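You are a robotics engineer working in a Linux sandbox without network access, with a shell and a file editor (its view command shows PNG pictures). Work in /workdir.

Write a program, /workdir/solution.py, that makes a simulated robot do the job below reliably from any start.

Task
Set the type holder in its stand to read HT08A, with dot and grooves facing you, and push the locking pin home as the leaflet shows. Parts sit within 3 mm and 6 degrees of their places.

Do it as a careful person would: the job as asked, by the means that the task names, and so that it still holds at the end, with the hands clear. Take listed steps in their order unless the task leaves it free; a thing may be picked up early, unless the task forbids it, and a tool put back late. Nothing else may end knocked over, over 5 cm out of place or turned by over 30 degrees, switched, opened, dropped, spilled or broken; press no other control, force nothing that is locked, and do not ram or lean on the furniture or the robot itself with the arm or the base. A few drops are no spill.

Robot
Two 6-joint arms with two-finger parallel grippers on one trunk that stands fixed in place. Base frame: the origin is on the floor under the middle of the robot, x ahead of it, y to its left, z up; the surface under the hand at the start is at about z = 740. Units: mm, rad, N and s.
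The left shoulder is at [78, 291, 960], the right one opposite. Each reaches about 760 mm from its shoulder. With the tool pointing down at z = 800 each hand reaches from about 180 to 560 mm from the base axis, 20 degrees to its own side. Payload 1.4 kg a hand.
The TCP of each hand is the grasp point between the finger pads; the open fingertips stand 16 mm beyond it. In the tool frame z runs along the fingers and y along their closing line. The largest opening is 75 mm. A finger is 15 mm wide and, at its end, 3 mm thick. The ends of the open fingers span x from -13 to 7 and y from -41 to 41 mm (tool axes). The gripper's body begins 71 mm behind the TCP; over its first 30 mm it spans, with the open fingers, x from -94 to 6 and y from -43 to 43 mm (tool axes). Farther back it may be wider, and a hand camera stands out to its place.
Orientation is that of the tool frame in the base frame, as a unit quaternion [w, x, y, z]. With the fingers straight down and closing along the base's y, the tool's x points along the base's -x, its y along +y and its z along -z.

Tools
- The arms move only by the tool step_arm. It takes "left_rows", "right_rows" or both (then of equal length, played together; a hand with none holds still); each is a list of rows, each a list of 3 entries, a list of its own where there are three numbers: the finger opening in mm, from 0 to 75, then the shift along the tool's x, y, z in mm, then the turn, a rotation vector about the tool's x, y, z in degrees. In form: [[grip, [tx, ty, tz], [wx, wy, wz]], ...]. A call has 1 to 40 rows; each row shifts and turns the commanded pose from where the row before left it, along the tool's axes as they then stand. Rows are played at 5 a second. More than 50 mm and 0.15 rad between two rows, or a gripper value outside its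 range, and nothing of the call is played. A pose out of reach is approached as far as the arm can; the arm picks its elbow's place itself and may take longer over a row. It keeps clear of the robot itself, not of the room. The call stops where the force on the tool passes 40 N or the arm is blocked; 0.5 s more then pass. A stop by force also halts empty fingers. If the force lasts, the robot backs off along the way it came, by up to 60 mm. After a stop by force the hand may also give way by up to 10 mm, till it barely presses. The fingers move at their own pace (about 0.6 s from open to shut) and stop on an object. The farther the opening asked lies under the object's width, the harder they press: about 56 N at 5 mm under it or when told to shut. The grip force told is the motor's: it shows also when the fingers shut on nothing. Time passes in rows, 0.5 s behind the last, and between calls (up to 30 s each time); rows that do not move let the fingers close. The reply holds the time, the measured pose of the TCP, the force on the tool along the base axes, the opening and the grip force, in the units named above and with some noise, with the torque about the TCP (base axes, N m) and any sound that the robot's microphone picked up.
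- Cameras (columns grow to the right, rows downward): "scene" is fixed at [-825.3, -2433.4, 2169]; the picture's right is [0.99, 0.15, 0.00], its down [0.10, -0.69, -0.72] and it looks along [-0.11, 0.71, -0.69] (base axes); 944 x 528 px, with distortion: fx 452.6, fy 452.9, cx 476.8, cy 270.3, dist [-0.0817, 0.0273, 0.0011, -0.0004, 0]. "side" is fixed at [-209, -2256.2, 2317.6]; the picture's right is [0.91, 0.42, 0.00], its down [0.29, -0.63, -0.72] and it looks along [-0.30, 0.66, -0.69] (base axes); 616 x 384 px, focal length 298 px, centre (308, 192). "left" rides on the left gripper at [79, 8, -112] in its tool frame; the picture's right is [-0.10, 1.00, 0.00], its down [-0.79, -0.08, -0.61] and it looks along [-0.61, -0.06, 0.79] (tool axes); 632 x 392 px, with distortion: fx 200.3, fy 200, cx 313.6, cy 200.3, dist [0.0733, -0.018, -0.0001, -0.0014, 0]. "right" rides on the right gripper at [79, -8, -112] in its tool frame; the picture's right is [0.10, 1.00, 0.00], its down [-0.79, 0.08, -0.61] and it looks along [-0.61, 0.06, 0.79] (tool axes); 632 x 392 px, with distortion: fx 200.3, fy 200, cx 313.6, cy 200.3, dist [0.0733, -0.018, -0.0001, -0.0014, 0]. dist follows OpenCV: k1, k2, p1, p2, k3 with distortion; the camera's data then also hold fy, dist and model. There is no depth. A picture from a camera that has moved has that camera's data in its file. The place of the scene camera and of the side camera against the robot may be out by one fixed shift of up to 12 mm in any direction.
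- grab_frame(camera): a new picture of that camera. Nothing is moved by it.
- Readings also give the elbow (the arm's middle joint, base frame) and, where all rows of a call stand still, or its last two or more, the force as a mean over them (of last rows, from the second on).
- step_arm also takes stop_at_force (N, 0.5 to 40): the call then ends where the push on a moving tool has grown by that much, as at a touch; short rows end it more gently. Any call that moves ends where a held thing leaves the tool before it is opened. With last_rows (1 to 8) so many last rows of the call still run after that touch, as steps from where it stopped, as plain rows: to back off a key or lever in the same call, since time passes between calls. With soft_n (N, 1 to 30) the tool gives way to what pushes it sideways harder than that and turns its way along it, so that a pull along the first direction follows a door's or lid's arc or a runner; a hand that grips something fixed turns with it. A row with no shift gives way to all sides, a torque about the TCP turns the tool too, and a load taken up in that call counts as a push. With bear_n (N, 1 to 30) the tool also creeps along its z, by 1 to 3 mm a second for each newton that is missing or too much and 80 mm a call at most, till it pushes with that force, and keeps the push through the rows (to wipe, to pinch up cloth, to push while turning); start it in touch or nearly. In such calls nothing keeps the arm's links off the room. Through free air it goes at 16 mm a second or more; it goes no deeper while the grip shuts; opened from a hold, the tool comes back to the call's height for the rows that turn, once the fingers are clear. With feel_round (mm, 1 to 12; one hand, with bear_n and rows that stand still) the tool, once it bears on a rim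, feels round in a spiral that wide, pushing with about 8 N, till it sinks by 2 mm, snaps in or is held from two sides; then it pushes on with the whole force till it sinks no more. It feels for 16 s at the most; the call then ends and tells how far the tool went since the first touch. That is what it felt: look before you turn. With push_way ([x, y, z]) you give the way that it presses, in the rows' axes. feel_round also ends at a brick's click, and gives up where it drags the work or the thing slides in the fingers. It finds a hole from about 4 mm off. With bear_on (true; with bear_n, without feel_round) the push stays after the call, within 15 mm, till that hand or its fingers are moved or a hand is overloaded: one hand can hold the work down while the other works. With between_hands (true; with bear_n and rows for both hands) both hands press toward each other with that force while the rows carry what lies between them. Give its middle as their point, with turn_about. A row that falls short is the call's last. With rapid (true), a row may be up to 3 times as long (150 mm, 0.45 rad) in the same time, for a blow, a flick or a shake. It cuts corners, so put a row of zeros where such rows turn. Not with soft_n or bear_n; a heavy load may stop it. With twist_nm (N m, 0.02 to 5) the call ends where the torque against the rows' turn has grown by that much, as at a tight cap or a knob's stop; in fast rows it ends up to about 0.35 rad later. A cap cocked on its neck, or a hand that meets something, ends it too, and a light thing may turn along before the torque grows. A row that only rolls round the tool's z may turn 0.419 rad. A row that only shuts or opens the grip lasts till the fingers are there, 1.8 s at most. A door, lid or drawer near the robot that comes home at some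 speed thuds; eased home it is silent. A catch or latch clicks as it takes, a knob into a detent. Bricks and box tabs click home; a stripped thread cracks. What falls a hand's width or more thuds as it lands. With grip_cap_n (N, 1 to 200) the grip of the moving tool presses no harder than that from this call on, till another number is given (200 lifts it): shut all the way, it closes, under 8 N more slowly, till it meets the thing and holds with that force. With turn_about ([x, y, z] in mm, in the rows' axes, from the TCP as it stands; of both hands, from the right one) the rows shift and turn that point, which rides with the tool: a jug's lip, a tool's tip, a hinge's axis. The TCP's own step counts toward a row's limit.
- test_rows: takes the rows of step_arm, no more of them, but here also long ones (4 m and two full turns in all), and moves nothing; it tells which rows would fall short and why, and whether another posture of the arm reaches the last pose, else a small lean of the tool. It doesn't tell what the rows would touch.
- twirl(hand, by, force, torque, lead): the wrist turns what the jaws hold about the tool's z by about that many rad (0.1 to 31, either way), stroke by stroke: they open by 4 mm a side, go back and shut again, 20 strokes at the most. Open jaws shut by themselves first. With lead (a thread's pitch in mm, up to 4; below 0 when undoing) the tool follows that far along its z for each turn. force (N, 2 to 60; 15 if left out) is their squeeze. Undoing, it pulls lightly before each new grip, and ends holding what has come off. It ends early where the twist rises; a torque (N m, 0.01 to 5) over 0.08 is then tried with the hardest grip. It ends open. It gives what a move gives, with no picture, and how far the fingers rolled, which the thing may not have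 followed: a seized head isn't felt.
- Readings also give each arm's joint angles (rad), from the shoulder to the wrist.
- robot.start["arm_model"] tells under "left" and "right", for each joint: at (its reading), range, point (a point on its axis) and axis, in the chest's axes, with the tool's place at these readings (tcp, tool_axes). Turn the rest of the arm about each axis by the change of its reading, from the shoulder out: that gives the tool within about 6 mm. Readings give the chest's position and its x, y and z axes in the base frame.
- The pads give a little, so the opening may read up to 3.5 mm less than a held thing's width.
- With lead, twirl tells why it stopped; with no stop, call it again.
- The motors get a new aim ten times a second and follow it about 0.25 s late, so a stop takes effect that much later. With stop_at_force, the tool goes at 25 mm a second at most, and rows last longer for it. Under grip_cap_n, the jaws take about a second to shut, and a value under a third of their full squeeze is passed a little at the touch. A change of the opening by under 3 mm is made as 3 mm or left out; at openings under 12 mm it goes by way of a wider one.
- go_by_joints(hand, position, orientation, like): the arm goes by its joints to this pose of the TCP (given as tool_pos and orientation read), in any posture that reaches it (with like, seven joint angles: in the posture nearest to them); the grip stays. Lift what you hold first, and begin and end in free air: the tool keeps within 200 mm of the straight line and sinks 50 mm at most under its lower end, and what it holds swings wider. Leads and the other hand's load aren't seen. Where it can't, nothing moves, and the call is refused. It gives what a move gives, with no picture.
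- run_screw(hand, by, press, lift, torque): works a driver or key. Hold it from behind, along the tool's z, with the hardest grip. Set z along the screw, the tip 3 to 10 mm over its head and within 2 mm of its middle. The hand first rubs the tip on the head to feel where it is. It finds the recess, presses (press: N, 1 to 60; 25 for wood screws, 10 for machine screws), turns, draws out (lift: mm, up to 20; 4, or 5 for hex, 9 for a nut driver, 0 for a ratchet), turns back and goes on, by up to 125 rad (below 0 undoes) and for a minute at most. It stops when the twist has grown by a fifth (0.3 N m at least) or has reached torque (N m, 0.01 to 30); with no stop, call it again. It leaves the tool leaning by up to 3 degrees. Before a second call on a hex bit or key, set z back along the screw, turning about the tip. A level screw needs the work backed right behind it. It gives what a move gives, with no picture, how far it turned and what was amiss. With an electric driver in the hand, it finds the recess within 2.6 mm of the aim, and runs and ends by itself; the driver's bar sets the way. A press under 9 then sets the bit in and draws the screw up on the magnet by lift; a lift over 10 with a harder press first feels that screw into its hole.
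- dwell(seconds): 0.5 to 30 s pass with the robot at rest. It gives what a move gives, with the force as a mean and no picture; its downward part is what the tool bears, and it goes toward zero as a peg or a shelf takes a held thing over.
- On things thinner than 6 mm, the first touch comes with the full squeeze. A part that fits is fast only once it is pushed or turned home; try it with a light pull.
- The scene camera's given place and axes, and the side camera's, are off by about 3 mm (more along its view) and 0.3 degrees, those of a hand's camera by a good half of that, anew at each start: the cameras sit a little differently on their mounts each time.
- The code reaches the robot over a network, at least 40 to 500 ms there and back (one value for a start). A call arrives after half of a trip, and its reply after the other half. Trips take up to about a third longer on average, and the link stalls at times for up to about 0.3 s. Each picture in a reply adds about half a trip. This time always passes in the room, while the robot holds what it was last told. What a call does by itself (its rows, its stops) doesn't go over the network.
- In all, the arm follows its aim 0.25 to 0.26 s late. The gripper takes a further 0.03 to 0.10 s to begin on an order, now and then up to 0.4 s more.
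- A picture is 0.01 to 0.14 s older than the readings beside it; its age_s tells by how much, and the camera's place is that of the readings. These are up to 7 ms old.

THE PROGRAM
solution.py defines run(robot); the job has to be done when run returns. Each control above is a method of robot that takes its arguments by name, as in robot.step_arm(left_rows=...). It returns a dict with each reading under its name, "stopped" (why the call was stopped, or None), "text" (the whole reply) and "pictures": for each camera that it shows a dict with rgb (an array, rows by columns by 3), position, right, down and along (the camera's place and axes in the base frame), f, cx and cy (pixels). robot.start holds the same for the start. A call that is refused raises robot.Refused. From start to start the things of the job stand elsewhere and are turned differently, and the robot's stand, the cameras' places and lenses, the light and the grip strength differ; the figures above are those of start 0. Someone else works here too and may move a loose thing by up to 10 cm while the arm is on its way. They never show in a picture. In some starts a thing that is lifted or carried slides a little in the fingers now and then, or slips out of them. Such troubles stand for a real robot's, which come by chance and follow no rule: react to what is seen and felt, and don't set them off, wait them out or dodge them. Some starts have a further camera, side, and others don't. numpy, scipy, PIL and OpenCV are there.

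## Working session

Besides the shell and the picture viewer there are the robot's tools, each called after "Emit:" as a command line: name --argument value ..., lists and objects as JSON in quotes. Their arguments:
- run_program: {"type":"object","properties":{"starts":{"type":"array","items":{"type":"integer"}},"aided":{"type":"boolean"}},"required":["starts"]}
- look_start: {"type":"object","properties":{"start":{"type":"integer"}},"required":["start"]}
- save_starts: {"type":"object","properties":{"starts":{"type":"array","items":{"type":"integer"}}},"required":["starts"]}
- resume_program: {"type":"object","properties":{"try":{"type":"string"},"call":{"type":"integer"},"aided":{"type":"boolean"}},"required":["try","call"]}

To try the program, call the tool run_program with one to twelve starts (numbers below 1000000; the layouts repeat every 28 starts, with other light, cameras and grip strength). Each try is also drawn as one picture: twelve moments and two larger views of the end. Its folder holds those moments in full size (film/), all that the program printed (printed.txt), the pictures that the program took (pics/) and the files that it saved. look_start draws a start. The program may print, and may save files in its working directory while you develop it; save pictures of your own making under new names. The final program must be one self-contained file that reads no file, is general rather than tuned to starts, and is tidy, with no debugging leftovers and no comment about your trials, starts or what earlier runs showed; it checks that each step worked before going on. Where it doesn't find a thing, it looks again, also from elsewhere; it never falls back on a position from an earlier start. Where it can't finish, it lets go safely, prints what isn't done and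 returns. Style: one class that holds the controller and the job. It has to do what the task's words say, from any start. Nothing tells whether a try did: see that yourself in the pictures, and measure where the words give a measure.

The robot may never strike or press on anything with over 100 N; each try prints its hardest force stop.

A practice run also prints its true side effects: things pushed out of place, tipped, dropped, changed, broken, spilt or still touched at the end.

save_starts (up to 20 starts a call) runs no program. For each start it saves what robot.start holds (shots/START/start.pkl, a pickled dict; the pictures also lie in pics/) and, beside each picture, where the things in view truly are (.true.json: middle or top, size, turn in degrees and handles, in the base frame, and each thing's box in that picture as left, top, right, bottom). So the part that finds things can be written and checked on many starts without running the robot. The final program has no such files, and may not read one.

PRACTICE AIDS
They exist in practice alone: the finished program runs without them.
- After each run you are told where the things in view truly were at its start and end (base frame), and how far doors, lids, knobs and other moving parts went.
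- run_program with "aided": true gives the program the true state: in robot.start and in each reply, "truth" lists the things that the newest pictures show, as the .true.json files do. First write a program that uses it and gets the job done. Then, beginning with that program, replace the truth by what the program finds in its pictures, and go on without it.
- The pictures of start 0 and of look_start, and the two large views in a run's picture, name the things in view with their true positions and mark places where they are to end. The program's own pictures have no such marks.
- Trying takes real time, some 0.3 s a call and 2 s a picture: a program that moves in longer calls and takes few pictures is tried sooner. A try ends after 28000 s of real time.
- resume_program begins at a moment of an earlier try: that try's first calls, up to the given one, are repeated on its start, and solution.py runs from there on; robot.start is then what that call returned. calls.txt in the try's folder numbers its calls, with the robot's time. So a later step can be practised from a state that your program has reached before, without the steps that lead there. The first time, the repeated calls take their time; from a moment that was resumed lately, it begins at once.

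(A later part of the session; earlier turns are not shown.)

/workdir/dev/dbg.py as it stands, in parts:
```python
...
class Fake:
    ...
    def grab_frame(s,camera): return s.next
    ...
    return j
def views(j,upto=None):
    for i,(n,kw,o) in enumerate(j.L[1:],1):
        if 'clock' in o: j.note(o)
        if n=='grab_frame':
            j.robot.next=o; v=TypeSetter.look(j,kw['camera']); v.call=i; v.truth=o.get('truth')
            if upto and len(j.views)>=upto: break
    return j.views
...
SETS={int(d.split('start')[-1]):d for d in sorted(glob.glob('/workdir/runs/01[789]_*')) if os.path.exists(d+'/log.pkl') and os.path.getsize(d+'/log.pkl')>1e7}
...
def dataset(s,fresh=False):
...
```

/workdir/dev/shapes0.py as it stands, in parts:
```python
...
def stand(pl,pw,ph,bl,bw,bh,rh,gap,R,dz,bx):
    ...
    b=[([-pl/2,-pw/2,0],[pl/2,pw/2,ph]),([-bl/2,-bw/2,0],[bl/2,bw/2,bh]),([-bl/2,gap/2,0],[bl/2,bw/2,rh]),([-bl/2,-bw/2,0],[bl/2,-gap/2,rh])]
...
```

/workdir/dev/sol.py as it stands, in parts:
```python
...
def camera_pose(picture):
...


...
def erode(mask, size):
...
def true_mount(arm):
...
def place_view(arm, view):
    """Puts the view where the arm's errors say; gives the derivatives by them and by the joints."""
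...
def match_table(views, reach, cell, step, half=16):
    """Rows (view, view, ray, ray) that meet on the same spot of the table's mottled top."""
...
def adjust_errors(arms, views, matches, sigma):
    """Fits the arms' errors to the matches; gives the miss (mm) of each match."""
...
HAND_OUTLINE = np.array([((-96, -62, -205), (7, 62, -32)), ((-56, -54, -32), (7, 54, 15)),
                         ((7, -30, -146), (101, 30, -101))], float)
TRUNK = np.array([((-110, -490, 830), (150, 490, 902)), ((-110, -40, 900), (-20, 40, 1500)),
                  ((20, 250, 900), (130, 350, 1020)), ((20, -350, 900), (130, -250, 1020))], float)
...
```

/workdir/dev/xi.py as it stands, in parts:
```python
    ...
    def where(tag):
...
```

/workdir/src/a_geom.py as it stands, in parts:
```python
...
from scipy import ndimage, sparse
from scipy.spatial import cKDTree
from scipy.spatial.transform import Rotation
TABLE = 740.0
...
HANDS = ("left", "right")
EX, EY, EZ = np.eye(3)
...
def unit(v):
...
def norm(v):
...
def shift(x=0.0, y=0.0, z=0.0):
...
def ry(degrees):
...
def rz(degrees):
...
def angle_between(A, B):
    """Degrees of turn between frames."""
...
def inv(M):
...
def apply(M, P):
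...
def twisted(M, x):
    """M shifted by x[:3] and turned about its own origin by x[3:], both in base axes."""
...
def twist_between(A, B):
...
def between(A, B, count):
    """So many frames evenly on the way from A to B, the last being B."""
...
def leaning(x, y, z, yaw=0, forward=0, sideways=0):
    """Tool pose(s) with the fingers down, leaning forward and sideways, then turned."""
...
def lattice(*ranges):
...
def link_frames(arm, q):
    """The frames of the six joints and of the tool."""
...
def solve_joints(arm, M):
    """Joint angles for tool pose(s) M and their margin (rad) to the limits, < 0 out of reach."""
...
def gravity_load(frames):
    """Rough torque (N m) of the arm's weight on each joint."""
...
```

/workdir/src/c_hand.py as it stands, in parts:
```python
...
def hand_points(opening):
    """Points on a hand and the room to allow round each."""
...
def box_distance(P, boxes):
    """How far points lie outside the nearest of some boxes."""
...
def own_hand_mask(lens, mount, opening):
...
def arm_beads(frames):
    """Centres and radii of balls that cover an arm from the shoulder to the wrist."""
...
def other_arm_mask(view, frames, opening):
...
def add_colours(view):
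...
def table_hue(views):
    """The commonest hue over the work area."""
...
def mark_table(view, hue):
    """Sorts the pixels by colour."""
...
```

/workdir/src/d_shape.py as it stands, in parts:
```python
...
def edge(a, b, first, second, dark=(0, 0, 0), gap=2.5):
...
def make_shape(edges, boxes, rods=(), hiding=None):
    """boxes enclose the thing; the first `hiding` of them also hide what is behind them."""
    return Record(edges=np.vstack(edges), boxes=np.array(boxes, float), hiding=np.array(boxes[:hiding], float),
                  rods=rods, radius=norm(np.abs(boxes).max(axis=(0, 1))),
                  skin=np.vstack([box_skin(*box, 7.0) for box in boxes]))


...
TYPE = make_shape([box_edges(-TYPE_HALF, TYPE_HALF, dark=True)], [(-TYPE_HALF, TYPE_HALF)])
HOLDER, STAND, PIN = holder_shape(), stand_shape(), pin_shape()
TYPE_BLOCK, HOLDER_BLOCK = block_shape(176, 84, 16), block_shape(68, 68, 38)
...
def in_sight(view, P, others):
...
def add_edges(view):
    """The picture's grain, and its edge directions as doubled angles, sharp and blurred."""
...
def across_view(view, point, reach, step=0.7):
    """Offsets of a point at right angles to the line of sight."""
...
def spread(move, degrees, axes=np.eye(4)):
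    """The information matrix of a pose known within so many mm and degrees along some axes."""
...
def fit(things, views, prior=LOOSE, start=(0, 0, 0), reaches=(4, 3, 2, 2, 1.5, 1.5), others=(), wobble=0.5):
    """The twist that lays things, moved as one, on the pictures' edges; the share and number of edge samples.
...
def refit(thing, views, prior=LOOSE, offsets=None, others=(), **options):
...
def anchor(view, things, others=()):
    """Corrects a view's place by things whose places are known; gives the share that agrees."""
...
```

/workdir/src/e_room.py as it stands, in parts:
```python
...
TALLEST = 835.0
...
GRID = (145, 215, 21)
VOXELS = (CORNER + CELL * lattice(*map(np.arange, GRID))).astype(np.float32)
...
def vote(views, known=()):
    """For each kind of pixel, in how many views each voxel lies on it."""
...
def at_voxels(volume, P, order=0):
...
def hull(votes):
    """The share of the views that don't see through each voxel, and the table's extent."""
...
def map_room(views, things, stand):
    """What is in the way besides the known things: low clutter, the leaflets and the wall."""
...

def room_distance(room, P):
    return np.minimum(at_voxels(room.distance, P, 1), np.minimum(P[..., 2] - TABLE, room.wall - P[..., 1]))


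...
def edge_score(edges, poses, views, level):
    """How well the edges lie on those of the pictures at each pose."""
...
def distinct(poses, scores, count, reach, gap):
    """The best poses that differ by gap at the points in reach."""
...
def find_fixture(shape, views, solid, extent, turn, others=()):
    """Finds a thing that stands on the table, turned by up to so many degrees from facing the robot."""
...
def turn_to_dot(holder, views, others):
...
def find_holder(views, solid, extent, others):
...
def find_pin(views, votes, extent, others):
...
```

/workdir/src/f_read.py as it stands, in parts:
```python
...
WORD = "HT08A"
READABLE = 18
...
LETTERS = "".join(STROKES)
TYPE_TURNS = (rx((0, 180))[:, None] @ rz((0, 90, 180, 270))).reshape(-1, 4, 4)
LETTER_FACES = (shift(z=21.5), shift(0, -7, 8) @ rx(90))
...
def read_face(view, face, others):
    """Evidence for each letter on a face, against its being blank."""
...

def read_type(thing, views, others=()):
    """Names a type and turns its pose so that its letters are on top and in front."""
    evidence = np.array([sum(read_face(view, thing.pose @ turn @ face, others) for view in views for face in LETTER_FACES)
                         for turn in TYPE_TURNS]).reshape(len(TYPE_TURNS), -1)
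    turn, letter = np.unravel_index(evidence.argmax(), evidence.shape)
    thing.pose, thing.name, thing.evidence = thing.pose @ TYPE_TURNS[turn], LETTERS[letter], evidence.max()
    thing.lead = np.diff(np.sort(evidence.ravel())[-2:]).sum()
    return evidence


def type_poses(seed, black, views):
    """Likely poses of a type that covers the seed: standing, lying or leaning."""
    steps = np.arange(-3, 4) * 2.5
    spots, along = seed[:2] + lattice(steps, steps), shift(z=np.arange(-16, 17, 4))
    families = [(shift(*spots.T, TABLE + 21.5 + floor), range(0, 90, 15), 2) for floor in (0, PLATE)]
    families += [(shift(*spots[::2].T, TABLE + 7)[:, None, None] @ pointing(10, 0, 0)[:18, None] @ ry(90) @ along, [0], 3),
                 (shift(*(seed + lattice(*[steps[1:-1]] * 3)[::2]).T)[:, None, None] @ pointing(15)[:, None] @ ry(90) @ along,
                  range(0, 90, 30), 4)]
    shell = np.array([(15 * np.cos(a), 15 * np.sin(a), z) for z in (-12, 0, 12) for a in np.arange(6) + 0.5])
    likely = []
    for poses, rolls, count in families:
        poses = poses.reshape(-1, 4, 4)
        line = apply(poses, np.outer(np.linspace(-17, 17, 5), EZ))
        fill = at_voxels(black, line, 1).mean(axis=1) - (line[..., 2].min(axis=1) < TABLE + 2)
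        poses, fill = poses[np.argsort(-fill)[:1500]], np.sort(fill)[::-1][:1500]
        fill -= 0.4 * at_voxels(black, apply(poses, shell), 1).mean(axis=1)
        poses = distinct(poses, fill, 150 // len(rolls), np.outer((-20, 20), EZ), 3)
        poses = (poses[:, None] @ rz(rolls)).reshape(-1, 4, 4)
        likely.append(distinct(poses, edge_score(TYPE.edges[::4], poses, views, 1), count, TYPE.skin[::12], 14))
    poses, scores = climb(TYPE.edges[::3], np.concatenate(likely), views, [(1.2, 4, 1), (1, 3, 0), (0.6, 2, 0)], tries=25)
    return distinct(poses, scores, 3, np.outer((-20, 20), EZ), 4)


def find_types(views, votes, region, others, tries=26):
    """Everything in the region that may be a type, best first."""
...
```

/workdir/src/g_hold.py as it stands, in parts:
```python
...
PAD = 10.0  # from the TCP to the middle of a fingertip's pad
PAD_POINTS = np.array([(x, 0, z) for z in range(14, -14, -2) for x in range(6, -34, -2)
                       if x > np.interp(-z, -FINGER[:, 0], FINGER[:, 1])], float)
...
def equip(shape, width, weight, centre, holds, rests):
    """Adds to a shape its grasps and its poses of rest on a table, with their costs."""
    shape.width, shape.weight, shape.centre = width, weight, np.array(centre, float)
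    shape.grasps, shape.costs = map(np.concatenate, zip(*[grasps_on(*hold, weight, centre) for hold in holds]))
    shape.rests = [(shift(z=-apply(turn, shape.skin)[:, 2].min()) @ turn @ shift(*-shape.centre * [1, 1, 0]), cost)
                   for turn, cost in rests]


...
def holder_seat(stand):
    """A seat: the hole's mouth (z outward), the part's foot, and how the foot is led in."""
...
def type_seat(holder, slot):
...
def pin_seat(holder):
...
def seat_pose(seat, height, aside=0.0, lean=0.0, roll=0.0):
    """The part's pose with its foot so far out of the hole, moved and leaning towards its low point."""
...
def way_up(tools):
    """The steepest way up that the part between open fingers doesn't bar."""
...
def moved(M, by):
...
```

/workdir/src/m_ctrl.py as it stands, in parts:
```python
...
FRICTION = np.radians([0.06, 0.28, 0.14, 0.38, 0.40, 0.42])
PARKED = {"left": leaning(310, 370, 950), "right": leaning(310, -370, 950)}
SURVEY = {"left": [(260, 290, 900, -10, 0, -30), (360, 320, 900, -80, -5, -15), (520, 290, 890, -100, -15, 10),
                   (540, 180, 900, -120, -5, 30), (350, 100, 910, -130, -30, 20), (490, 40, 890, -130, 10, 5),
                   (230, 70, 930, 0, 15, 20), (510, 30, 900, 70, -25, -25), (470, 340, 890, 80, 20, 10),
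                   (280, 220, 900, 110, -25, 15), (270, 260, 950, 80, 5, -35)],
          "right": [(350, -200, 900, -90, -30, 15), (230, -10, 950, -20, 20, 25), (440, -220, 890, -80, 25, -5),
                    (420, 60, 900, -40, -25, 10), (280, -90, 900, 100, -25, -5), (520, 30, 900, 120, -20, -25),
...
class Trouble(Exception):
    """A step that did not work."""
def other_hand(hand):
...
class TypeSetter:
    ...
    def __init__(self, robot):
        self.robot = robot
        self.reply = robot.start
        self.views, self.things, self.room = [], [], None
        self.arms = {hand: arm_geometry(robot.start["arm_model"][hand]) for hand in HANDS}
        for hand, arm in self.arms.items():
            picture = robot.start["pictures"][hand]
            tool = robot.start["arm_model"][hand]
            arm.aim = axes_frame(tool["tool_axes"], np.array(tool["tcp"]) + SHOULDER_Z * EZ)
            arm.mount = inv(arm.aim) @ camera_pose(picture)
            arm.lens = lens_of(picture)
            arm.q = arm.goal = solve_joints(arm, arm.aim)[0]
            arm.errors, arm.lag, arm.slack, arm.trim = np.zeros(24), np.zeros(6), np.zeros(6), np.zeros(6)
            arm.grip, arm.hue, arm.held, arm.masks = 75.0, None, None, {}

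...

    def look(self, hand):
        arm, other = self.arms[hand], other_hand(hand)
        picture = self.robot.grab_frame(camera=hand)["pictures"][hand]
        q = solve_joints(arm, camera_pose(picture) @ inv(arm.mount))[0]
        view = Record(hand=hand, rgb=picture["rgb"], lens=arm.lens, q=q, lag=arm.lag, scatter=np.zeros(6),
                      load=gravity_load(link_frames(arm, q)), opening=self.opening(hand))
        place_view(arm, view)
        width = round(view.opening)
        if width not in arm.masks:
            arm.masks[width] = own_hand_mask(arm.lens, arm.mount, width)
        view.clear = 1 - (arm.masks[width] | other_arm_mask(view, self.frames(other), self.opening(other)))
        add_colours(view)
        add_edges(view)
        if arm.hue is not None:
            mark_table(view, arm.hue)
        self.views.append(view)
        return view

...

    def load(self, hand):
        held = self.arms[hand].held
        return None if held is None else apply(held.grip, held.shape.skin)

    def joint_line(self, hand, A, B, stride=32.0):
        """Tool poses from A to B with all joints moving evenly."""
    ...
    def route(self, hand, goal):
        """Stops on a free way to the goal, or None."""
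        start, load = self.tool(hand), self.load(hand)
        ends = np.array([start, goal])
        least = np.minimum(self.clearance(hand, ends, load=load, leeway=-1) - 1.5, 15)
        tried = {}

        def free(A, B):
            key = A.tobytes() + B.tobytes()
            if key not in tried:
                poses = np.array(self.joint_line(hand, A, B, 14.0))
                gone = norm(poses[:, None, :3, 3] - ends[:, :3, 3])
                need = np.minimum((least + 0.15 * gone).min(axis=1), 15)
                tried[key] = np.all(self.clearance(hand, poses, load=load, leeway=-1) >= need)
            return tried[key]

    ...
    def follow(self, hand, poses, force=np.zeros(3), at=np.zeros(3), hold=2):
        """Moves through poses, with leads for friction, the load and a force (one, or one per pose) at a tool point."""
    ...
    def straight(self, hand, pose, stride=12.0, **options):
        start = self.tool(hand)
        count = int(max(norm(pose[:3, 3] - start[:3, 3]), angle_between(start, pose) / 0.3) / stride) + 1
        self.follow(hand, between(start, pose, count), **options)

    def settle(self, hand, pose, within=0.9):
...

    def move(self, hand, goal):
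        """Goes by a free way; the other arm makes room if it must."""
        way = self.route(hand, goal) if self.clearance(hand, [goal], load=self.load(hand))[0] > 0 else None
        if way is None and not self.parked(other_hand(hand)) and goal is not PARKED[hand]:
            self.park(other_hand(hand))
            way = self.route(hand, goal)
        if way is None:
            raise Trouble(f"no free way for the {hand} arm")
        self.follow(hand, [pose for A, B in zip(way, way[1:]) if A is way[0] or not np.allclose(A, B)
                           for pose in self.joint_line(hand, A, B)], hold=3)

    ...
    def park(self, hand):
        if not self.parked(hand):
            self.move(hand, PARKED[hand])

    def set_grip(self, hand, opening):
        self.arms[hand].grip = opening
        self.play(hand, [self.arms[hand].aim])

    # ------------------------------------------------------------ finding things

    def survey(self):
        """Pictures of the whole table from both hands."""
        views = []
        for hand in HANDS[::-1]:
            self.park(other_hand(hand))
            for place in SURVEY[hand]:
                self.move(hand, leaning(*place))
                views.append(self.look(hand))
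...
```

```bash
cd /workdir; python3 - <<'EOF'
p='/workdir/src/m_ctrl.py'; s=open(p).read()
s=s.replace('''PARKED = {"left": leaning(310, 370, 950), "right": leaning(310, -370, 950)}
''','''CRUISE = 825.0  # the lowest point of a hand and its load in travel
PARKED = {"left": leaning(290, 335, 950), "right": leaning(310, -370, 950)}
OUTLOOKS = leaning(0, 0, 0, *lattice(range(-180, 180, 20), range(-45, 31, 15), (-25, 0, 25)).T)
''')
s=s.replace('''        self.views, self.things, self.room = [], [], None
''','''        self.things, self.fixed, self.parts, self.room = [], [], {}, None
''')
a=s.index("    def look(self, hand):"); b=s.index("    def load(self, hand):")
s=s[:a]+'''    def holding(self, thing):
        return next((hand for hand in HANDS if self.arms[hand].held is thing), None)

    def clear_pixels(self, hand, view):
        """Where the robot itself is not in a camera's picture."""
        arm, other, width = self.arms[hand], other_hand(hand), round(self.opening(hand))
        if width not in arm.masks:
            arm.masks[width] = own_hand_mask(arm.lens, arm.mount, width)
        return 1 - (arm.masks[width] | other_arm_mask(view, self.frames(other), self.opening(other)))

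    def look(self, hand):
        arm = self.arms[hand]
        picture = self.robot.grab_frame(camera=hand)["pictures"][hand]
        q = solve_joints(arm, camera_pose(picture) @ inv(arm.mount))[0]
        view = Record(hand=hand, rgb=picture["rgb"], lens=arm.lens, q=q, lag=arm.lag, scatter=np.zeros(6),
                      load=gravity_load(link_frames(arm, q)))
        place_view(arm, view)
        view.clear = self.clear_pixels(hand, view)
        add_colours(view)
        add_edges(view)
        if arm.hue is not None:
            mark_table(view, arm.hue)
        return view

    # ------------------------------------------------------------ room to move

    def others(self, *apart):
        """The known things but these and those in the hands."""
        return [thing for thing in self.things if not self.holding(thing) and all(thing is not t for t in apart)]

    def distance(self, P, apart=()):
        """How far points are from the table, the trunk and all that stands on the table."""
        d = P[..., 2] - TALLEST if self.room is None else room_distance(self.room, P)
        near = P[..., 0] < 230
        d[near] = np.minimum(d[near], box_distance(P[near], TRUNK))
        low = P[..., 2] < TALLEST + 50
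        P, gap = P[low], d[low]
        for thing in self.others(*apart):
            near = np.sum((P - thing.pose[:3, 3]) ** 2, axis=1) < (thing.shape.radius + 30) ** 2
            gap[near] = np.minimum(gap[near], box_distance(apply(inv(thing.pose), P[near]), thing.shape.boxes))
        d[low] = gap
        return d

    def body(self, hand, poses, opening, load):
        """Points of the hand, its load and the forearm at each tool pose, and the room to allow round each."""
        points, room = hand_points(round(self.opening(hand) if opening is None else opening))
        if load is not None:
            points, room = np.vstack([points, load]), np.r_[room, np.zeros(len(load))]
        beads, radii = arm_beads(link_frames(self.arms[hand], solve_joints(self.arms[hand], poses)[0]))
        return np.concatenate([apply(poses, points), beads[:, 5:]], axis=1), np.r_[room, radii[5:]]

    def clearance(self, hand, poses, opening=None, load=None, apart=()):
        """The room that an arm has at each tool pose; load holds points that ride in the tool."""
        P, room = self.body(hand, np.asarray(poses), opening, load)
        return np.min(self.distance(P, apart) - room, axis=1)

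    def arm_gap(self, hand, poses):
        """The room between the arms with one of them at each tool pose."""
        other = other_hand(hand)
        P, room = self.body(hand, np.asarray(poses), None, self.load(hand))
        some = (np.arange(len(room)) % 5 == 0) | (room > 10)
        P, frames = P[:, some], self.frames(other)
        centres, sizes = arm_beads(frames)
        gap = np.minimum(box_distance(apply(inv(frames[6]), P), HAND_OUTLINE),
                         np.min(norm(P[:, :, None] - centres) - sizes, axis=2) - 20)
        held = self.arms[other].held
        if held:
            gap = np.minimum(gap, box_distance(apply(inv(held.pose), P), held.shape.boxes))
        return np.min(gap - room[some], axis=1) - 10

    def freedom(self, hand, poses):
        return np.minimum(self.clearance(hand, poses, load=self.load(hand)), self.arm_gap(hand, poses))

'''+s[b:]
s=s.replace('''        start, load = self.tool(hand), self.load(hand)
        ends = np.array([start, goal])
        least = np.minimum(self.clearance(hand, ends, load=load, leeway=-1) - 1.5, 15)
''','''        start = self.tool(hand)
        ends = np.array([start, goal])
        least = np.minimum(self.freedom(hand, ends) - 1.5, 15)
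''')
s=s.replace("np.all(self.clearance(hand, poses, load=load, leeway=-1) >= need)","np.all(self.freedom(hand, poses) >= need)")
a=s.index("    def move(self, hand, goal):"); b=s.index("    def set_grip")
s=s[:a]+'''    def travel(self, hand, goal):
        """Goes by a free way, if there is one."""
        way = self.route(hand, goal) if self.arm_gap(hand, [goal])[0] > 0 else None
        if way:
            self.follow(hand, [pose for A, B in zip(way, way[1:]) if A is way[0] or not np.allclose(A, B)
                               for pose in self.joint_line(hand, A, B)], hold=3)
        return way is not None

    def move(self, hand, goal, further=()):
        """Goes to the goal; the other arm makes way for that and for further poses, if it must."""
        if self.arm_gap(hand, [goal, *further]).min() < 8 or not self.travel(hand, goal):
            self.park(other_hand(hand))
            if not self.travel(hand, goal):
                raise Trouble(f"no free way for the {hand} arm")

    def park(self, hand):
        if norm(self.tool(hand)[:3, 3] - PARKED[hand][:3, 3]) > 30 and not self.travel(hand, PARKED[hand]):
            raise Trouble(f"no free way back for the {hand} arm")

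    def raised(self, hand, tool, way=EZ):
        """The tool's pose drawn up to the height of travel, or as near to it as the arm reaches."""
        lowest = self.body(hand, tool[None], None, self.load(hand))[0][..., 2].min()
        poses = moved(tool, np.outer(np.linspace(0, max(CRUISE - lowest, 10) / way[2], 12), way))
        return poses[np.flatnonzero(np.r_[solve_joints(self.arms[hand], poses[1:])[1] < 0.03, True])[0]]

    def rise(self, hand):
        tool = self.tool(hand)
        high = self.raised(hand, tool, EZ if self.arms[hand].held else way_up(tool))
        self.follow(hand, [twisted(tool, twist_between(tool, high) * share) for share in np.linspace(0.2, 1, 9) ** 2])

'''+s[b:s.index("\n    # ------------------------------------------------------------ finding things")]
open(p,'w').write(s)
p='/workdir/src/e_room.py'; s=open(p).read()
s=s.replace('''def room_distance(room, P):
    return np.minimum(at_voxels(room.distance, P, 1), np.minimum(P[..., 2] - TABLE, room.wall - P[..., 1]))''','''def room_distance(room, P):
    """The table, being flat and at a known height, counts as 3 mm lower."""
    return np.minimum(at_voxels(room.distance, P, 1), np.minimum(P[..., 2] - TABLE + 3, room.wall - P[..., 1]))''')
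open(p,'w').write(s)
EOF
cat > src/n_find.py <<'EOF'

    # ------------------------------------------------------------ looking

    def look_at(self, hand, points, liking, reach=(175, 215, 270)):
        """A picture of the points from the free place whose line of sight is liked best, or None."""
        arm, points, here = self.arms[hand], np.array(points), self.tool(hand)
        targets = apply(arm.mount, (np.array(reach)[:, None, None] * unit([(0, 0, 1), (0, -1, 3)])).reshape(-1, 3))
        poses = (shift(*points.mean(axis=0)) @ OUTLOOKS[:, None] @ shift(*-targets.T)).reshape(-1, 4, 4)
        poses = np.concatenate([[here], poses[solve_joints(arm, poses)[1] > 0.12]])
        sights = (poses @ arm.mount)[:, :3, 3] - points.mean(axis=0)
        merits = (liking(unit(sights)) - np.maximum(norm(sights), reach[0]) / 700 - angle_between(poses, here) / 1500
                  - norm(poses[:, :3, 3] - here[:3, 3]) / 4000 + 0.1 * (np.arange(len(poses)) == 0))
        order, tried = np.argsort(-merits), 0
        things = [thing for thing in self.things if box_distance(apply(inv(thing.pose), points), thing.shape.boxes).min() > 0]
        for some in np.array_split(order, len(order) // 60 + 1):
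            for i in some[(self.clearance(hand, poses[some]) > 18) & (self.arm_gap(hand, poses[some]) > 25)]:
                view = Record(lens=arm.lens, pose=poses[i] @ true_mount(arm))
                view.clear = erode(self.clear_pixels(hand, view), 9)
                ray = points.mean(axis=0) + np.outer(np.arange(25, 150, 5), unit(sights[i]))
                if in_sight(view, points, things).all() and (self.room is None or room_distance(self.room, ray).min() > 0):
                    if i == 0 or self.travel(hand, poses[i]):
                        return self.look(hand)
                    tried += 1
                    if tried > 3:
                        return None
        return None

    def look_from(self, points, direction, reach=(175, 215, 270)):
        """A picture of the points from about this direction, by the free hand that is better placed."""
        middle, free = np.mean(points, axis=0), [hand for hand in HANDS if not self.arms[hand].held]

        def nearest_sight(hand):
            arm = self.arms[hand]
            poses = shift(*middle) @ OUTLOOKS @ shift(*-apply(arm.mount, reach[0] * EZ))
            sights = unit((poses @ arm.mount)[:, :3, 3] - middle) @ direction
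            return np.max(sights * (solve_joints(arm, poses)[1] > 0.12)) - norm(self.tool(hand)[:3, 3] - middle) / 4000

        for hand in sorted(free, key=nearest_sight, reverse=True):
            other = other_hand(hand)
            if other in free and norm(self.tool(other)[:2, 3] - middle[:2]) < 250:
                self.travel(other, PARKED[other])
            view = self.look_at(hand, points, lambda sights: 2 * sights @ direction, reach)
            if view:
                return view
        return None

    def look_round(self, point, count=6):
        """Pictures of a place and its surroundings from all sides."""
        point = np.r_[point[:2], TABLE + 45]
        views = [self.look_from([point], unit([np.cos(angle), np.sin(angle), 1.1 + 0.7 * (k % 2)]), (230, 270))
                 for k, angle in enumerate(np.linspace(0, 2 * np.pi, count, endpoint=False))]
        return [view for view in views if view]

    def survey(self, turn=0):
        """Pictures of the whole table from both hands."""
        views = []
        for hand in HANDS[::-1]:
            self.park(other_hand(hand))
            for place in SURVEY[hand]:
                pose = leaning(*place) @ rz(turn)
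                if solve_joints(self.arms[hand], pose)[1] > 0.03 and self.travel(hand, pose):
                    views.append(self.look(hand))
        return views

    def calibrate(self, views):
        for hand, arm in self.arms.items():
            own = [view for view in views if view.hand == hand]
            arm.hue = table_hue(own)
            for view in own:
                mark_table(view, arm.hue)
        for reach, cell, sigma, step in ((16, 3, 5, 16), (8, 1.5, 1.5, 28), (4, 1.2, 0.7, 24)):
            miss = adjust_errors(self.arms, views, match_table(views, reach, cell, step), sigma)
        return miss

    # ------------------------------------------------------------ finding things

    def take_stock(self):
        """Calibrates the arms, finds the stand and the parts, and maps what else is on the table."""
        views = self.survey()
        self.calibrate(views)
        for turn in (20, -20, None):
            solid, extent = hull(vote(views))
            self.stand = find_fixture(STAND, views, solid, extent, 25)
            if self.stand and self.stand.agreement > 0.4:
                break
            if turn is None:
                raise Trouble("the stand isn't found")
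            views = views[::2] + self.survey(turn)
        self.things, self.fixed = [self.stand], [self.stand]
        self.area = extent & (VOXELS[:, 1].reshape(GRID)[..., 0] > self.stand.pose[1, 3] - 330)
        for shape, name in ((TYPE_BLOCK, None), (HOLDER, "holder"), (HOLDER_BLOCK, None), (PIN, "pin"), (TYPE, "type")):
            if name:
                self.search(shape, views, self.area)
            else:
                block = find_fixture(shape, views, solid, self.area, 45, self.things)
                self.things += [block] if block and block.agreement > 0.4 else []
        self.room = map_room(views, self.things, self.stand)

    def search(self, shape, views, area):
        """Looks in pictures for parts of a shape and takes note of those that show well."""
        votes = vote(views)
        if shape is TYPE:
            found = [thing for thing in find_types(views, votes, area[..., None], self.things)
                     if thing.evidence > READABLE or thing.agreement > 0.57]
        elif shape is HOLDER:
            found = [find_holder(views, hull(votes)[0], area, self.things)]
        else:
            found = [find_pin(views, votes, area, self.things)]
        for thing in found:
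            if thing and (shape is TYPE or thing.agreement > (0.44 if shape is HOLDER else 0.36)):
                self.things.append(thing)
                thing.name = thing.name if shape is TYPE else "holder" if shape is HOLDER else "pin"
                self.enrol(thing)

    def enrol(self, thing):
        """Files a part under its name, in place of any earlier sighting."""
        if thing.shape is not TYPE or thing.evidence > READABLE:
            earlier = self.parts.get(thing.name, thing)
            if earlier is not thing and not any(earlier is other for other in self.fixed):
                self.forget(earlier)
            self.parts.setdefault(thing.name, thing)

    def forget(self, thing):
        self.things = [other for other in self.things if other is not thing]
        self.parts = {name: part for name, part in self.parts.items() if part is not thing}

    def inspect(self, thing):
        """Looks at a part from more sides until it is sure what it is and which way it faces."""
        views, seen = [], []
        normals = np.vstack([-EY, EY, EZ, -EZ, EX, -EX]) @ thing.pose[:3, :3].T
        for normal in normals[normals[:, 2] > -0.6][:6 if thing.shape is TYPE else 2]:
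            if thing.sure:
                break
            rim = np.max(thing.shape.boxes[0] @ thing.pose[:3, :3].T @ normal)
            view = self.look_from([thing.pose[:3, 3] + (rim + 1) * normal], unit(normal + 0.6 * EZ))
            views += [view] if view else []
            if views and thing.shape is TYPE:
                refit(thing, views, spread(0.8, 1), others=self.others(thing), reaches=(3, 2, 1.5))
                read_type(thing, [view] if view else [], self.others(thing))
                self.enrol(thing)
            elif views:
                turn_to_dot(thing, views, self.others(thing))
        return thing.sure
EOF
cat > src/p_plan.py <<'EOF'

    # ------------------------------------------------------------ planning

    def effort(self, hand, tools):
        """A quick guess of how awkward it is to come down to each tool pose; inf where it can't be done."""
        tilt = np.degrees(np.arccos(np.clip(-tools[:, 2, 2], -1, 1)))
        costs, some = np.full(len(tools), np.inf), np.flatnonzero(tilt < 62)
        some = some[np.min(tools[some, 2] @ HAND_CORNERS.T, axis=1) > TABLE + 1]
        margin = solve_joints(self.arms[hand], np.array([tools[some], shift(z=50) @ tools[some]]))[1].min(axis=0)
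        costs[some] = np.where(margin > 0.08, (tilt[some] / 35) ** 2 + 0.1 / np.maximum(margin, 0.08), np.inf)
        return costs

    def access(self, hand, thing, pose, grasps):
        """The cost of each grasp of a thing at a pose, and the opening to come with."""
        costs, openings = self.effort(hand, pose @ grasps), np.zeros(len(grasps))
        some = np.flatnonzero(np.isfinite(costs))
        tools, best = pose @ grasps[some], np.full(len(some), np.inf)
        for play, cost in ((16, 0), (8, 1.5)):
            opening, trying = round(thing.shape.width + play), np.flatnonzero(best > cost + 1)
            way = moved(tools[trying], np.array([0, 12, 30])[:, None, None] * way_up(tools[trying])).reshape(-1, 4, 4)
            room = self.clearance(hand, way, opening, apart=[thing])
            if thing.shape is HOLDER:
                room[box_distance(apply(inv(pose) @ way, hand_points(opening)[0][::3]), HOLDER.boxes).min(axis=1) < 3] = 0
            cost = cost + crowding(room.reshape(3, -1).min(axis=0))
            openings[some[trying[cost < best[trying]]]] = opening
            best[trying] = np.minimum(best[trying], cost)
        costs[some] += best
        return costs, openings

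    def seating(self, hand, thing, seat, grasps):
        """The cost of seating a part with each grasp, for each roll that the seat allows."""
        table = []
        for roll in seat.rolls:
            stages = [seat_pose(seat, seat.hover, 0, seat.lean, roll), seat_pose(seat, -1, 0, seat.lean, roll),
                      seat_pose(seat, -seat.least, roll=roll), seat_pose(seat, -seat.depth, roll=roll)]
            costs = np.max([self.effort(hand, stage @ grasps) for stage in stages[:3]], axis=0)
            some = np.flatnonzero(np.isfinite(costs))
            room = [self.clearance(hand, stage @ grasps[some], thing.shape.width + 4, apart=[thing]) for stage in stages]
            costs[some] += crowding(np.min(room[:3], axis=0)) + 1.0 * (room[3] < 1.5)
            table.append(costs)
        return np.array(table)

    def resting_places(self, thing):
        """Poses in which a part could stand on open parts of the table, and their costs."""
        spots = lattice(range(240, 600, 20), range(-200, 400, 20), [TABLE + 7]).astype(float)
        radii, angles = np.arange(0, 105, 8), np.radians(np.arange(0, 360, 15))
        P = spots[:, None, None] + radii[:, None, None] * np.c_[np.cos(angles), np.sin(angles), 0 * angles]
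        free = np.all((self.distance(P, [thing]) > 6) & at_voxels(self.room.table[..., None], P), axis=2)
        room = radii[np.cumprod(free, axis=1).sum(axis=1) - 1] * free[:, 0]
        costs = (120 / (room + 1.0) + norm(spots - thing.pose[:3, 3]) / 400 + norm(spots - self.stand.pose[:3, 3]) / 600
                 + 9 * (room < thing.shape.reach + 12) + 9 * (norm(spots - self.stand.pose[:3, 3]) < 110))
        places = distinct(shift(*spots.T - 7 * EZ[:, None]), -costs, 8, np.zeros((1, 3)), 70)
        costs = costs[cKDTree(spots).query(places[:, :3, 3])[1]]
        rests = [(place @ rz(yaw) @ rest, near + cost) for place, near in zip(places, costs) if near < 9
                 for rest, cost in thing.shape.rests for yaw in range(0, 360, 45)]
        return np.array([pose for pose, _ in rests]).reshape(-1, 4, 4), np.array([cost for _, cost in rests])

    def plan(self, thing, seat):
        """The next carry of a part: to its seat, else to where it can be gripped anew. None if there is no way."""
        grasps, weak, bearer = thing.shape.grasps, thing.shape.costs, self.holding(thing)
        if bearer:
            grasps, weak = np.concatenate([grasps, [inv(thing.grip)]]), np.r_[weak, np.inf]
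            start, openings = np.full((2, 2, len(grasps)), np.inf)
            start[HANDS.index(bearer), -1] = 0
        else:
            start, openings = np.swapaxes([self.access(hand, thing, thing.pose, grasps) for hand in HANDS], 0, 1)
            start += weak

        def carry(costs, **goal):
            side, k = np.unravel_index(costs.argmin(), costs.shape)[-2:]
            return Record(hand=HANDS[side], grasp=grasps[k], opening=openings[side, k], cost=costs.min(), **goal)

        direct, finish = None, np.inf
        if seat:
            rolled = np.stack([self.seating(hand, thing, seat, grasps) for hand in HANDS], axis=1)
            finish, roll = rolled.min(axis=0), np.min(start + rolled, axis=(1, 2)).argmin()
            direct = carry(start + rolled[roll], rest=None, roll=seat.rolls[roll])
            if direct.cost < finish.min() + REGRASP:
                return direct
        rests, worth = self.resting_places(thing)
        if len(rests):
            efforts = np.array([[self.effort(hand, rest @ grasps) for hand in HANDS] for rest in rests])
            if seat:
                onward, price = finish, worth + REGRASP
                for _ in range(3):
                    worth = price + np.min(efforts + weak + onward, axis=(1, 2))
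                    onward = np.minimum(finish, np.min(efforts + worth[:, None, None], axis=0))
            costs = start + efforts + worth[:, None, None]
            for _ in range(60):
                index = np.unravel_index(costs.argmin(), costs.shape)
                step = carry(costs, rest=rests[index[0]])
                if not step.cost < (direct.cost if direct else np.inf):
                    break
                if self.access(step.hand, thing, step.rest, step.grasp[None])[0][0] < np.inf:
                    return step
                costs[index] = np.inf
        return direct if direct and direct.cost < np.inf else None
EOF
cat > src/q_job.py <<'EOF'

    # ------------------------------------------------------------ handling

    def check_place(self, hand, thing):
        """Makes sure from the hand's camera that a part still lies where it was."""
        view, before = self.look(hand), thing.pose
        refit(thing, [view], spread((2, 2, 0.4), (0.4, 0.4, 3)), across_view(view, before[:3, 3], 3) * [1, 1, 0],
              self.others(thing), reaches=(3, 2, 1.5, 1.5), wobble=0.2)
        if thing.samples < 25:
            thing.pose = before
        elif thing.agreement < 0.33 or norm(thing.pose[:3, 3] - before[:3, 3]) > 5:
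            self.lose(thing)
            raise Trouble(f"the {title(thing.name)} is not where it was")

    def pick(self, thing, step):
        hand, arm = step.hand, self.arms[step.hand]
        tool = thing.pose @ step.grasp
        self.move(hand, self.raised(hand, tool, way_up(tool)), [tool])
        self.check_place(hand, thing)
        arm.grip = step.opening
        self.straight(hand, moved(thing.pose @ step.grasp, 28 * way_up(tool)), 14)
        self.check_place(hand, thing)
        tool = thing.pose @ step.grasp
        self.straight(hand, moved(tool, 3 * way_up(tool)), 6)
        self.settle(hand, moved(tool, 3 * way_up(tool)))
        self.straight(hand, tool, 2)
        self.set_grip(hand, 0)
        arm.held, thing.grip = thing, inv(step.grasp)
        self.check_hold(hand)
        self.rise(hand)
        self.check_hold(hand)

    def check_hold(self, hand):
        thing = self.arms[hand].held
        if not -3.5 < self.opening(hand) - thing.shape.width < 1.5:
            self.arms[hand].held = None
            self.lose(thing)
            raise Trouble(f"the {title(thing.name)} is not in the grip")

    def lose(self, thing):
        self.last_seen[thing.name] = thing.pose[:3, 3]
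        self.forget(thing)

    def two_views(self, hand, points, axis, anchored):
        """Pictures from this hand and, from across its line of sight, from the other."""
        eye = unit((self.tool(hand) @ self.arms[hand].mount)[:3, 3] - np.mean(points, axis=0))
        across = self.look_at(other_hand(hand), points, lambda sights: np.abs(np.cross(eye, sights) @ axis))
        views = [self.look(hand)] + ([across] if across else [])
        held = [arm.held for arm in self.arms.values() if arm.held]
        for view in views:
            if anchored:
                before = view.pose
                view.agreement = anchor(view, self.fixed, self.others(*self.fixed) + held)
                view.pose = view.pose if view.agreement > 0.25 else before
        return views

    def measure_grip(self, hand, points, axis, anchored):
        """Finds how the part sits in the hand; if anchored, the arm's own error at the stand is counted in."""
        thing = self.arms[hand].held
        self.check_hold(hand)
        views, others = self.two_views(hand, points, axis, anchored), self.others()
        tool = views[0].pose @ inv(true_mount(self.arms[hand]))
        x, z, pitch = lattice(np.arange(-10, 11, 2), np.arange(-10, 11, 2), np.arange(-30, 31, 3)).T
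        slid = tool @ shift(x, 0, z + PAD) @ ry(pitch) @ shift(z=-PAD) @ thing.grip
        slid = distinct(slid, edge_score(thing.shape.sketch, slid, views, 1), 3, thing.shape.boxes[0], 6)
        fits = [refit(Record(shape=thing.shape, pose=pose), views, spread((3, 0.7, 3), (0.7, 4, 0.7), tool),
                      others=others, wobble=0.3 if anchored else 0.8) for pose in (tool @ thing.grip, *slid)]
        best = max(fits, key=lambda fit: fit.agreement + 0.05 * (fit is fits[0]))
        thing.pose, thing.agreement = best.pose, best.agreement
        thing.grip = inv(tool) @ best.pose
        return inv(self.tool(hand)) @ best.pose

    def let_go(self, hand):
        arm = self.arms[hand]
        thing, arm.held = arm.held, None
        self.set_grip(hand, thing.shape.width + 9)
        self.rise(hand)
        self.set_grip(hand, 75)

    def set_down(self, hand, thing, rest):
        self.move(hand, self.raised(hand, rest @ inv(thing.grip)), [rest @ inv(thing.grip)])
        self.straight(hand, shift(z=25) @ rest @ inv(thing.grip), 12)
        self.measure_grip(hand, [apply(thing.pose, thing.shape.centre) - 10 * EZ], EZ, False)
        tool = rest @ inv(thing.grip)
        if not self.access(hand, thing, rest, inv(thing.grip)[None])[0][0] < np.inf:
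            return self.rise(hand)
        self.straight(hand, shift(z=3) @ tool, 6)
        self.settle(hand, shift(z=3) @ tool)
        self.follow(hand, between(shift(z=3) @ tool, shift(z=-1) @ tool, 4),
                    np.outer(np.arange(4) > 1, -thing.shape.weight * EZ))
        self.let_go(hand)
        thing.pose = rest

    def insert(self, hand, thing, seat, roll):
        """Leads the part in: leaning into the hole's mouth, across to its far wall, upright and down."""
        axis, mouth = seat.hole[:3, 2], seat.hole[:3, 3]
        down, across = -seat.press * axis, seat.slide * seat.hole[:3, :3] @ unit(seat.low)
        grip = thing.grip

        def tool(height, aside=0.0, lean=seat.lean):
            return seat_pose(seat, height, aside, lean, roll) @ inv(grip)

        def stage(A, B, count, first, last):
            self.follow(hand, between(A, B, count), np.linspace(first, last, count), apply(grip @ seat.foot, seat.low))
            return apply(inv(seat.hole) @ self.tool(hand) @ grip @ seat.foot, seat.low) - seat.low

        self.move(hand, self.raised(hand, tool(seat.hover, 2)), [tool(0), tool(-seat.least, 0, 0)])
        for height, aside in ((seat.hover, 2), (6, -seat.bias / 2)):
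            self.straight(hand, tool(height, aside), 8)
            grip = self.measure_grip(hand, [mouth + 2 * axis, apply(thing.pose @ seat.foot, -EZ)], axis, True)
            if not self.seating(hand, thing, seat, inv(grip)[None])[seat.rolls.index(roll), 0] < np.inf:
                return self.rise(hand)
        self.straight(hand, tool(3, -seat.bias), 2)
        self.settle(hand, tool(3, -seat.bias), 0.7)
        stage(tool(3, -seat.bias), tool(-2, -seat.bias), 4, 0 * down, down)
        at = stage(tool(-2, -seat.bias), tool(-3.5, 1.5 * (seat.slide > 0)), 6, down, down + across)
        found = shift(*seat.hole[:3, :2] @ at[:2])
        at = stage(found @ tool(at[2]), found @ tool(-5, 0, 0), 8, down + across, down + across / 2)
        found = shift(*seat.hole[:3, :2] @ at[:2])
        depths = np.linspace(seat.least, seat.depth, 9)
        room = self.clearance(hand, [tool(-depth, 0, 0) for depth in depths], apart=[thing])
        depth = depths[np.flatnonzero(np.r_[room[1:] < 1.5, True])[0]]
        at = stage(found @ tool(at[2], 0, 0), found @ tool(-depth, 0, 0), int(depth / 4) + 4, down, down)
        if at[2] > -min(0.6 * depth, 12):
            self.straight(hand, tool(seat.hover), 6)
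            raise Trouble(f"the {title(thing.name)} didn't go in")
        if depth == seat.depth:
            found = shift(*seat.hole[:3, :2] @ at[:2])
            at = stage(found @ tool(at[2], 0, 0), found @ tool(-depth - 1, 0, 0), 6, down, -seat.push * axis)
        self.follow(hand, [self.tool(hand)], -thing.shape.weight * EZ)
        self.let_go(hand)
        self.check_seat(hand, thing, seat)

    def check_seat(self, hand, thing, seat):
        """Measures how far the part stands out of its seat."""
        axis, home = seat.hole[:3, 2], seat_pose(seat, -seat.depth)
        thing.pose = home
        end = apply(home, thing.shape.skin)
        views = self.two_views(hand, [seat.hole[:3, 3] + axis * (np.max((end - seat.hole[:3, 3]) @ axis) + 1)], axis, True)
        refit(thing, views, spread((0.7, 0.7, 4), 1.2, seat.hole), np.outer(np.arange(-1, seat.depth + 3, 0.7), axis),
              self.others(thing), reaches=(2, 2, 1.5, 1.5), wobble=0.3)
        thing.proud = (thing.pose[:3, 3] - home[:3, 3]) @ axis
        if thing.agreement < 0.33:
            self.lose(thing)
            raise Trouble(f"the {title(thing.name)} isn't seen in its place")
        if thing.proud < 1.8:
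            self.fixed.append(thing)

    # ------------------------------------------------------------ the job

    def seat_of(self, name):
        if name == "holder":
            return holder_seat(self.stand)
        return pin_seat(self.parts["holder"]) if name == "pin" else type_seat(self.parts["holder"], WORD.index(name))

    def carry(self, thing, seat):
        """One carry of a part towards its seat or, without one, to an open place."""
        step = self.plan(thing, seat)
        if step is None:
            raise Trouble(f"no way to grip the {title(thing.name)}")
        if not self.holding(thing):
            self.pick(thing, step)
        if step.rest is None:
            self.insert(step.hand, thing, seat, step.roll)
        else:
            self.set_down(step.hand, thing, step.rest)

    def done(self, name):
        return any(thing is self.parts.get(name) for thing in self.fixed)
EOF
python3 - <<'EOF'
p='/workdir/src/g_hold.py'; s=open(p).read()
s=s.replace('''    shape.grasps, shape.costs =''','''    shape.reach = norm(shape.skin - centre).max()
    shape.grasps, shape.costs =''')
s=s.replace('''PAD_POINTS = ''','''REGRASP = 5.0  # the cost of setting a part down to grip it anew
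HAND_CORNERS = np.insert(hand_points(30)[0][ConvexHull(hand_points(30)[0]).vertices], 3, 1, axis=1)
PAD_POINTS = ''')
s+='''

def crowding(room):
    """The cost of having only so much room."""
    return np.where(room > 1, 6 / (1 + np.maximum(room, 1)), np.inf)


def title(name):
    return f"type {name}" if len(name) == 1 else name
'''
open(p,'w').write(s)
p='/workdir/src/a_geom.py'; s=open(p).read()
s=s.replace("import cKDTree","import ConvexHull, cKDTree"); open(p,'w').write(s)
p='/workdir/src/d_shape.py'; s=open(p).read()
s=s.replace('''    return Record(edges=np.vstack(edges), boxes=np.array(boxes, float), hiding=np.array(boxes[:hiding], float),
                  rods=rods, radius=norm(np.abs(boxes).max(axis=(0, 1))),
''','''    lines = [edge(a, b, EZ, -EZ, gap=5) for a, b, radius in rods if radius < 3]
    return Record(edges=np.vstack(edges), sketch=np.vstack([np.vstack(edges)[::3], *lines]), rods=rods,
                  boxes=np.array(boxes, float), hiding=np.array(boxes[:hiding], float),
                  radius=norm(np.abs(boxes).max(axis=(0, 1))),
''')
open(p,'w').write(s)
p='/workdir/src/f_read.py'; s=open(p).read()
a=s.index("def read_type"); b=s.index("def type_poses")
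s=s[:a]+'''def read_type(thing, views, others=()):
    """Adds pictures to what is known of a type's name, and turns its pose so that its letters are on top and in front."""
    tally = getattr(thing, "tally", 0) + np.array(
        [sum((read_face(view, thing.pose @ turn @ face, others) for view in views for face in LETTER_FACES),
             np.zeros(len(LETTERS))) for turn in TYPE_TURNS])
    turn, letter = np.unravel_index(tally.argmax(), tally.shape)
    thing.pose, thing.name, thing.evidence = thing.pose @ TYPE_TURNS[turn], LETTERS[letter], tally.max()
    thing.tally = tally[angle_between((TYPE_TURNS[turn] @ TYPE_TURNS)[:, None], TYPE_TURNS).argmin(axis=1)]
    thing.sure = thing.evidence > max(READABLE, np.sort(tally.ravel())[-2] + 9)


'''+s[b:]
open(p,'w').write(s)
p='/workdir/src/m_ctrl.py'; s=open(p).read()
s=s.replace("        self.things, self.fixed, self.parts, self.room = [], [], {}, None\n","        self.things, self.fixed, self.parts, self.last_seen = [], [], {}, {}\n        self.stand = self.area = self.room = None\n")
open(p,'w').write(s)
EOF
python3 dev/build.py; cd dev; python3 - <<'EOF'
import re
s=open('dbg.py').read()
s=s.replace('''def views(j,upto=None):
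''','''def views(j,upto=None):
    j.views=[]
''').replace("v.truth=o.get('truth')\n","v.truth=o.get('truth'); j.views.append(v)\n")
s+='''
def stocked(s,fresh=False):
    f=f'/workdir/dev/ck/stock{s}.pkl'
    if fresh or not os.path.exists(f):
        j,V=dataset(s); j.survey=lambda: V; j.calibrate=lambda v: None; t=time.time(); j.take_stock(); print('stock',round(time.time()-t,1))
        del j.survey,j.calibrate,j.views,j.L; j.robot=None; j.reply={k:v for k,v in j.reply.items() if k!='pictures'}; dump(j,f)
    return undump(f)
SHAPES=dict(TYPE=TYPE,HOLDER=HOLDER,STAND=STAND,PIN=PIN,TYPE_BLOCK=TYPE_BLOCK,HOLDER_BLOCK=HOLDER_BLOCK)
def dump(o,f):
    class P(pickle.Pickler):
        def persistent_id(s,x): return next((k for k,v in SHAPES.items() if v is x),None)
    with open(f,'wb') as h: P(h).dump(o)
def undump(f):
    class U(pickle.Unpickler):
        def persistent_load(s,k): return SHAPES[k]
    return U(open(f,'rb')).load()
def gdesc(G): return f"{G[:3,3]+PAD*G[:3,2]} x{G[:3,0].round(1)} z{G[:3,2].round(1)}"
'''
open('dbg.py','w').write(s)
EOF
cat > tmp4.py <<'EOF'
from dbg import *
print([len(s.grasps) for s in (TYPE,HOLDER,PIN)],[(s.costs.min().round(1),s.costs.max().round(1)) for s in (TYPE,HOLDER,PIN)])
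for s in (list(map(int,sys.argv[1:])) or SETS):
    j=stocked(s); print(s,''.join(n[0] if t.__dict__.get('sure',1) else n[0]+'?' for n,t in j.parts.items()),len(j.things))
    for n in ['holder',*WORD,'pin']:
        if n not in j.parts: continue
        T=j.parts[n]; seat=j.seat_of(n); t=time.time(); out=''
        for k in range(4):
            p=j.plan(T,seat)
            if p is None: out+=' NONE'; break
            out+=f" {p.hand[0]} c{p.cost:.1f} o{p.opening:.0f} t{180-tilt(T.pose@p.grasp):.0f}"
            if p.rest is None: out+=' '+gdesc(p.grasp); break
            T.pose=p.rest; out+=f" -> {p.rest[:3,3].round()} |"
        print('  ',n,f'{time.time()-t:.1f}s',out); T.pose=seat_pose(seat,-seat.depth)
EOF
python3 tmp4.py 4 7 14
```

```text
[2160, 2016, 1944] [(np.float64(1.3), np.float64(3.5)), (np.float64(1.6), np.float64(6.8)), (np.float64(2.1), np.float64(9.1))]
stock 21.9
4 hpVTX0A8MH 14
   holder 3.0s  l c40.9 o35 t56 -> [480. 320. 787.] | l c19.3 o43 t0 -> [480. 320. 787.] | l c19.3 o43 t0 -> [480. 320. 787.] | l c19.3 o43 t0 -> [480. 320. 787.] |
   H 1.7s  l c4.3 o30 t19 [ 3. -0. 12.] x[ 0.9 -0.   0.3] z[ 0.3 -0.  -0.9]
   T 1.0s  l c8.1 o30 t29 [3. 0. 6.] x[-0.9  0.  -0.5] z[ 0.5  0.  -0.9]
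   0 2.4s  r c16.9 o30 t9 -> [ 480. -140.  762.] | r c6.8 o30 t40 [ 3. -0. 12.] x[ 0.8 -0.  -0.6] z[-0.6  0.  -0.8]
   8 0.7s  r c6.5 o30 t32 [ 3. -0. 12.] x[ 0.9 -0.  -0.5] z[-0.5  0.  -0.9]
   A 1.4s  l c15.4 o30 t2 -> [360. 300. 762.] | l c6.9 o30 t40 [ 3.   0.  16.5] x[-0.8  0.  -0.6] z[ 0.6  0.  -0.8]
   pin 1.0s  r c11.6 o30 t27 [12. -0.  4.] x[ 0.9 -0.  -0.5] z[-0.5  0.  -0.9]
stock 20.8
7 hpTAXM8V0?H 13
   holder 0.3s  NONE
   H 0.4s  NONE
   T 0.6s  NONE
   0 0.7s  NONE
   8 0.8s  NONE
   A 0.7s  NONE
   pin 0.8s  l c10.1 o30 t25 [12.  0.  4.] x[-0.9  0.  -0.3] z[ 0.3  0.  -0.9]
stock 20.7
14 hpVXMTHA8? 15
   holder 0.8s  l c17.2 o43 t1 -> [340. 300. 807.] | l c6.4 o43 t30 [  0.    0.  -13.5] x[-0.9  0.  -0.5] z[ 0.5  0.  -0.9]
   H 0.7s  l c4.7 o30 t21 [ 3. -0. 12.] x[ 0.9 -0.   0.3] z[ 0.3 -0.  -0.9]
   T 1.2s  NONE
   8 0.9s  l c7.6 o30 t51 [ 0.  0. 12.] x[-0.6  0.  -0.8] z[ 0.8  0.  -0.6]
   A 1.5s  NONE
   pin 1.2s  r c17.8 o22 t27 [6. 0. 4.] x[ 0.9 -0.  -0.5] z[-0.5  0.  -0.9]
```

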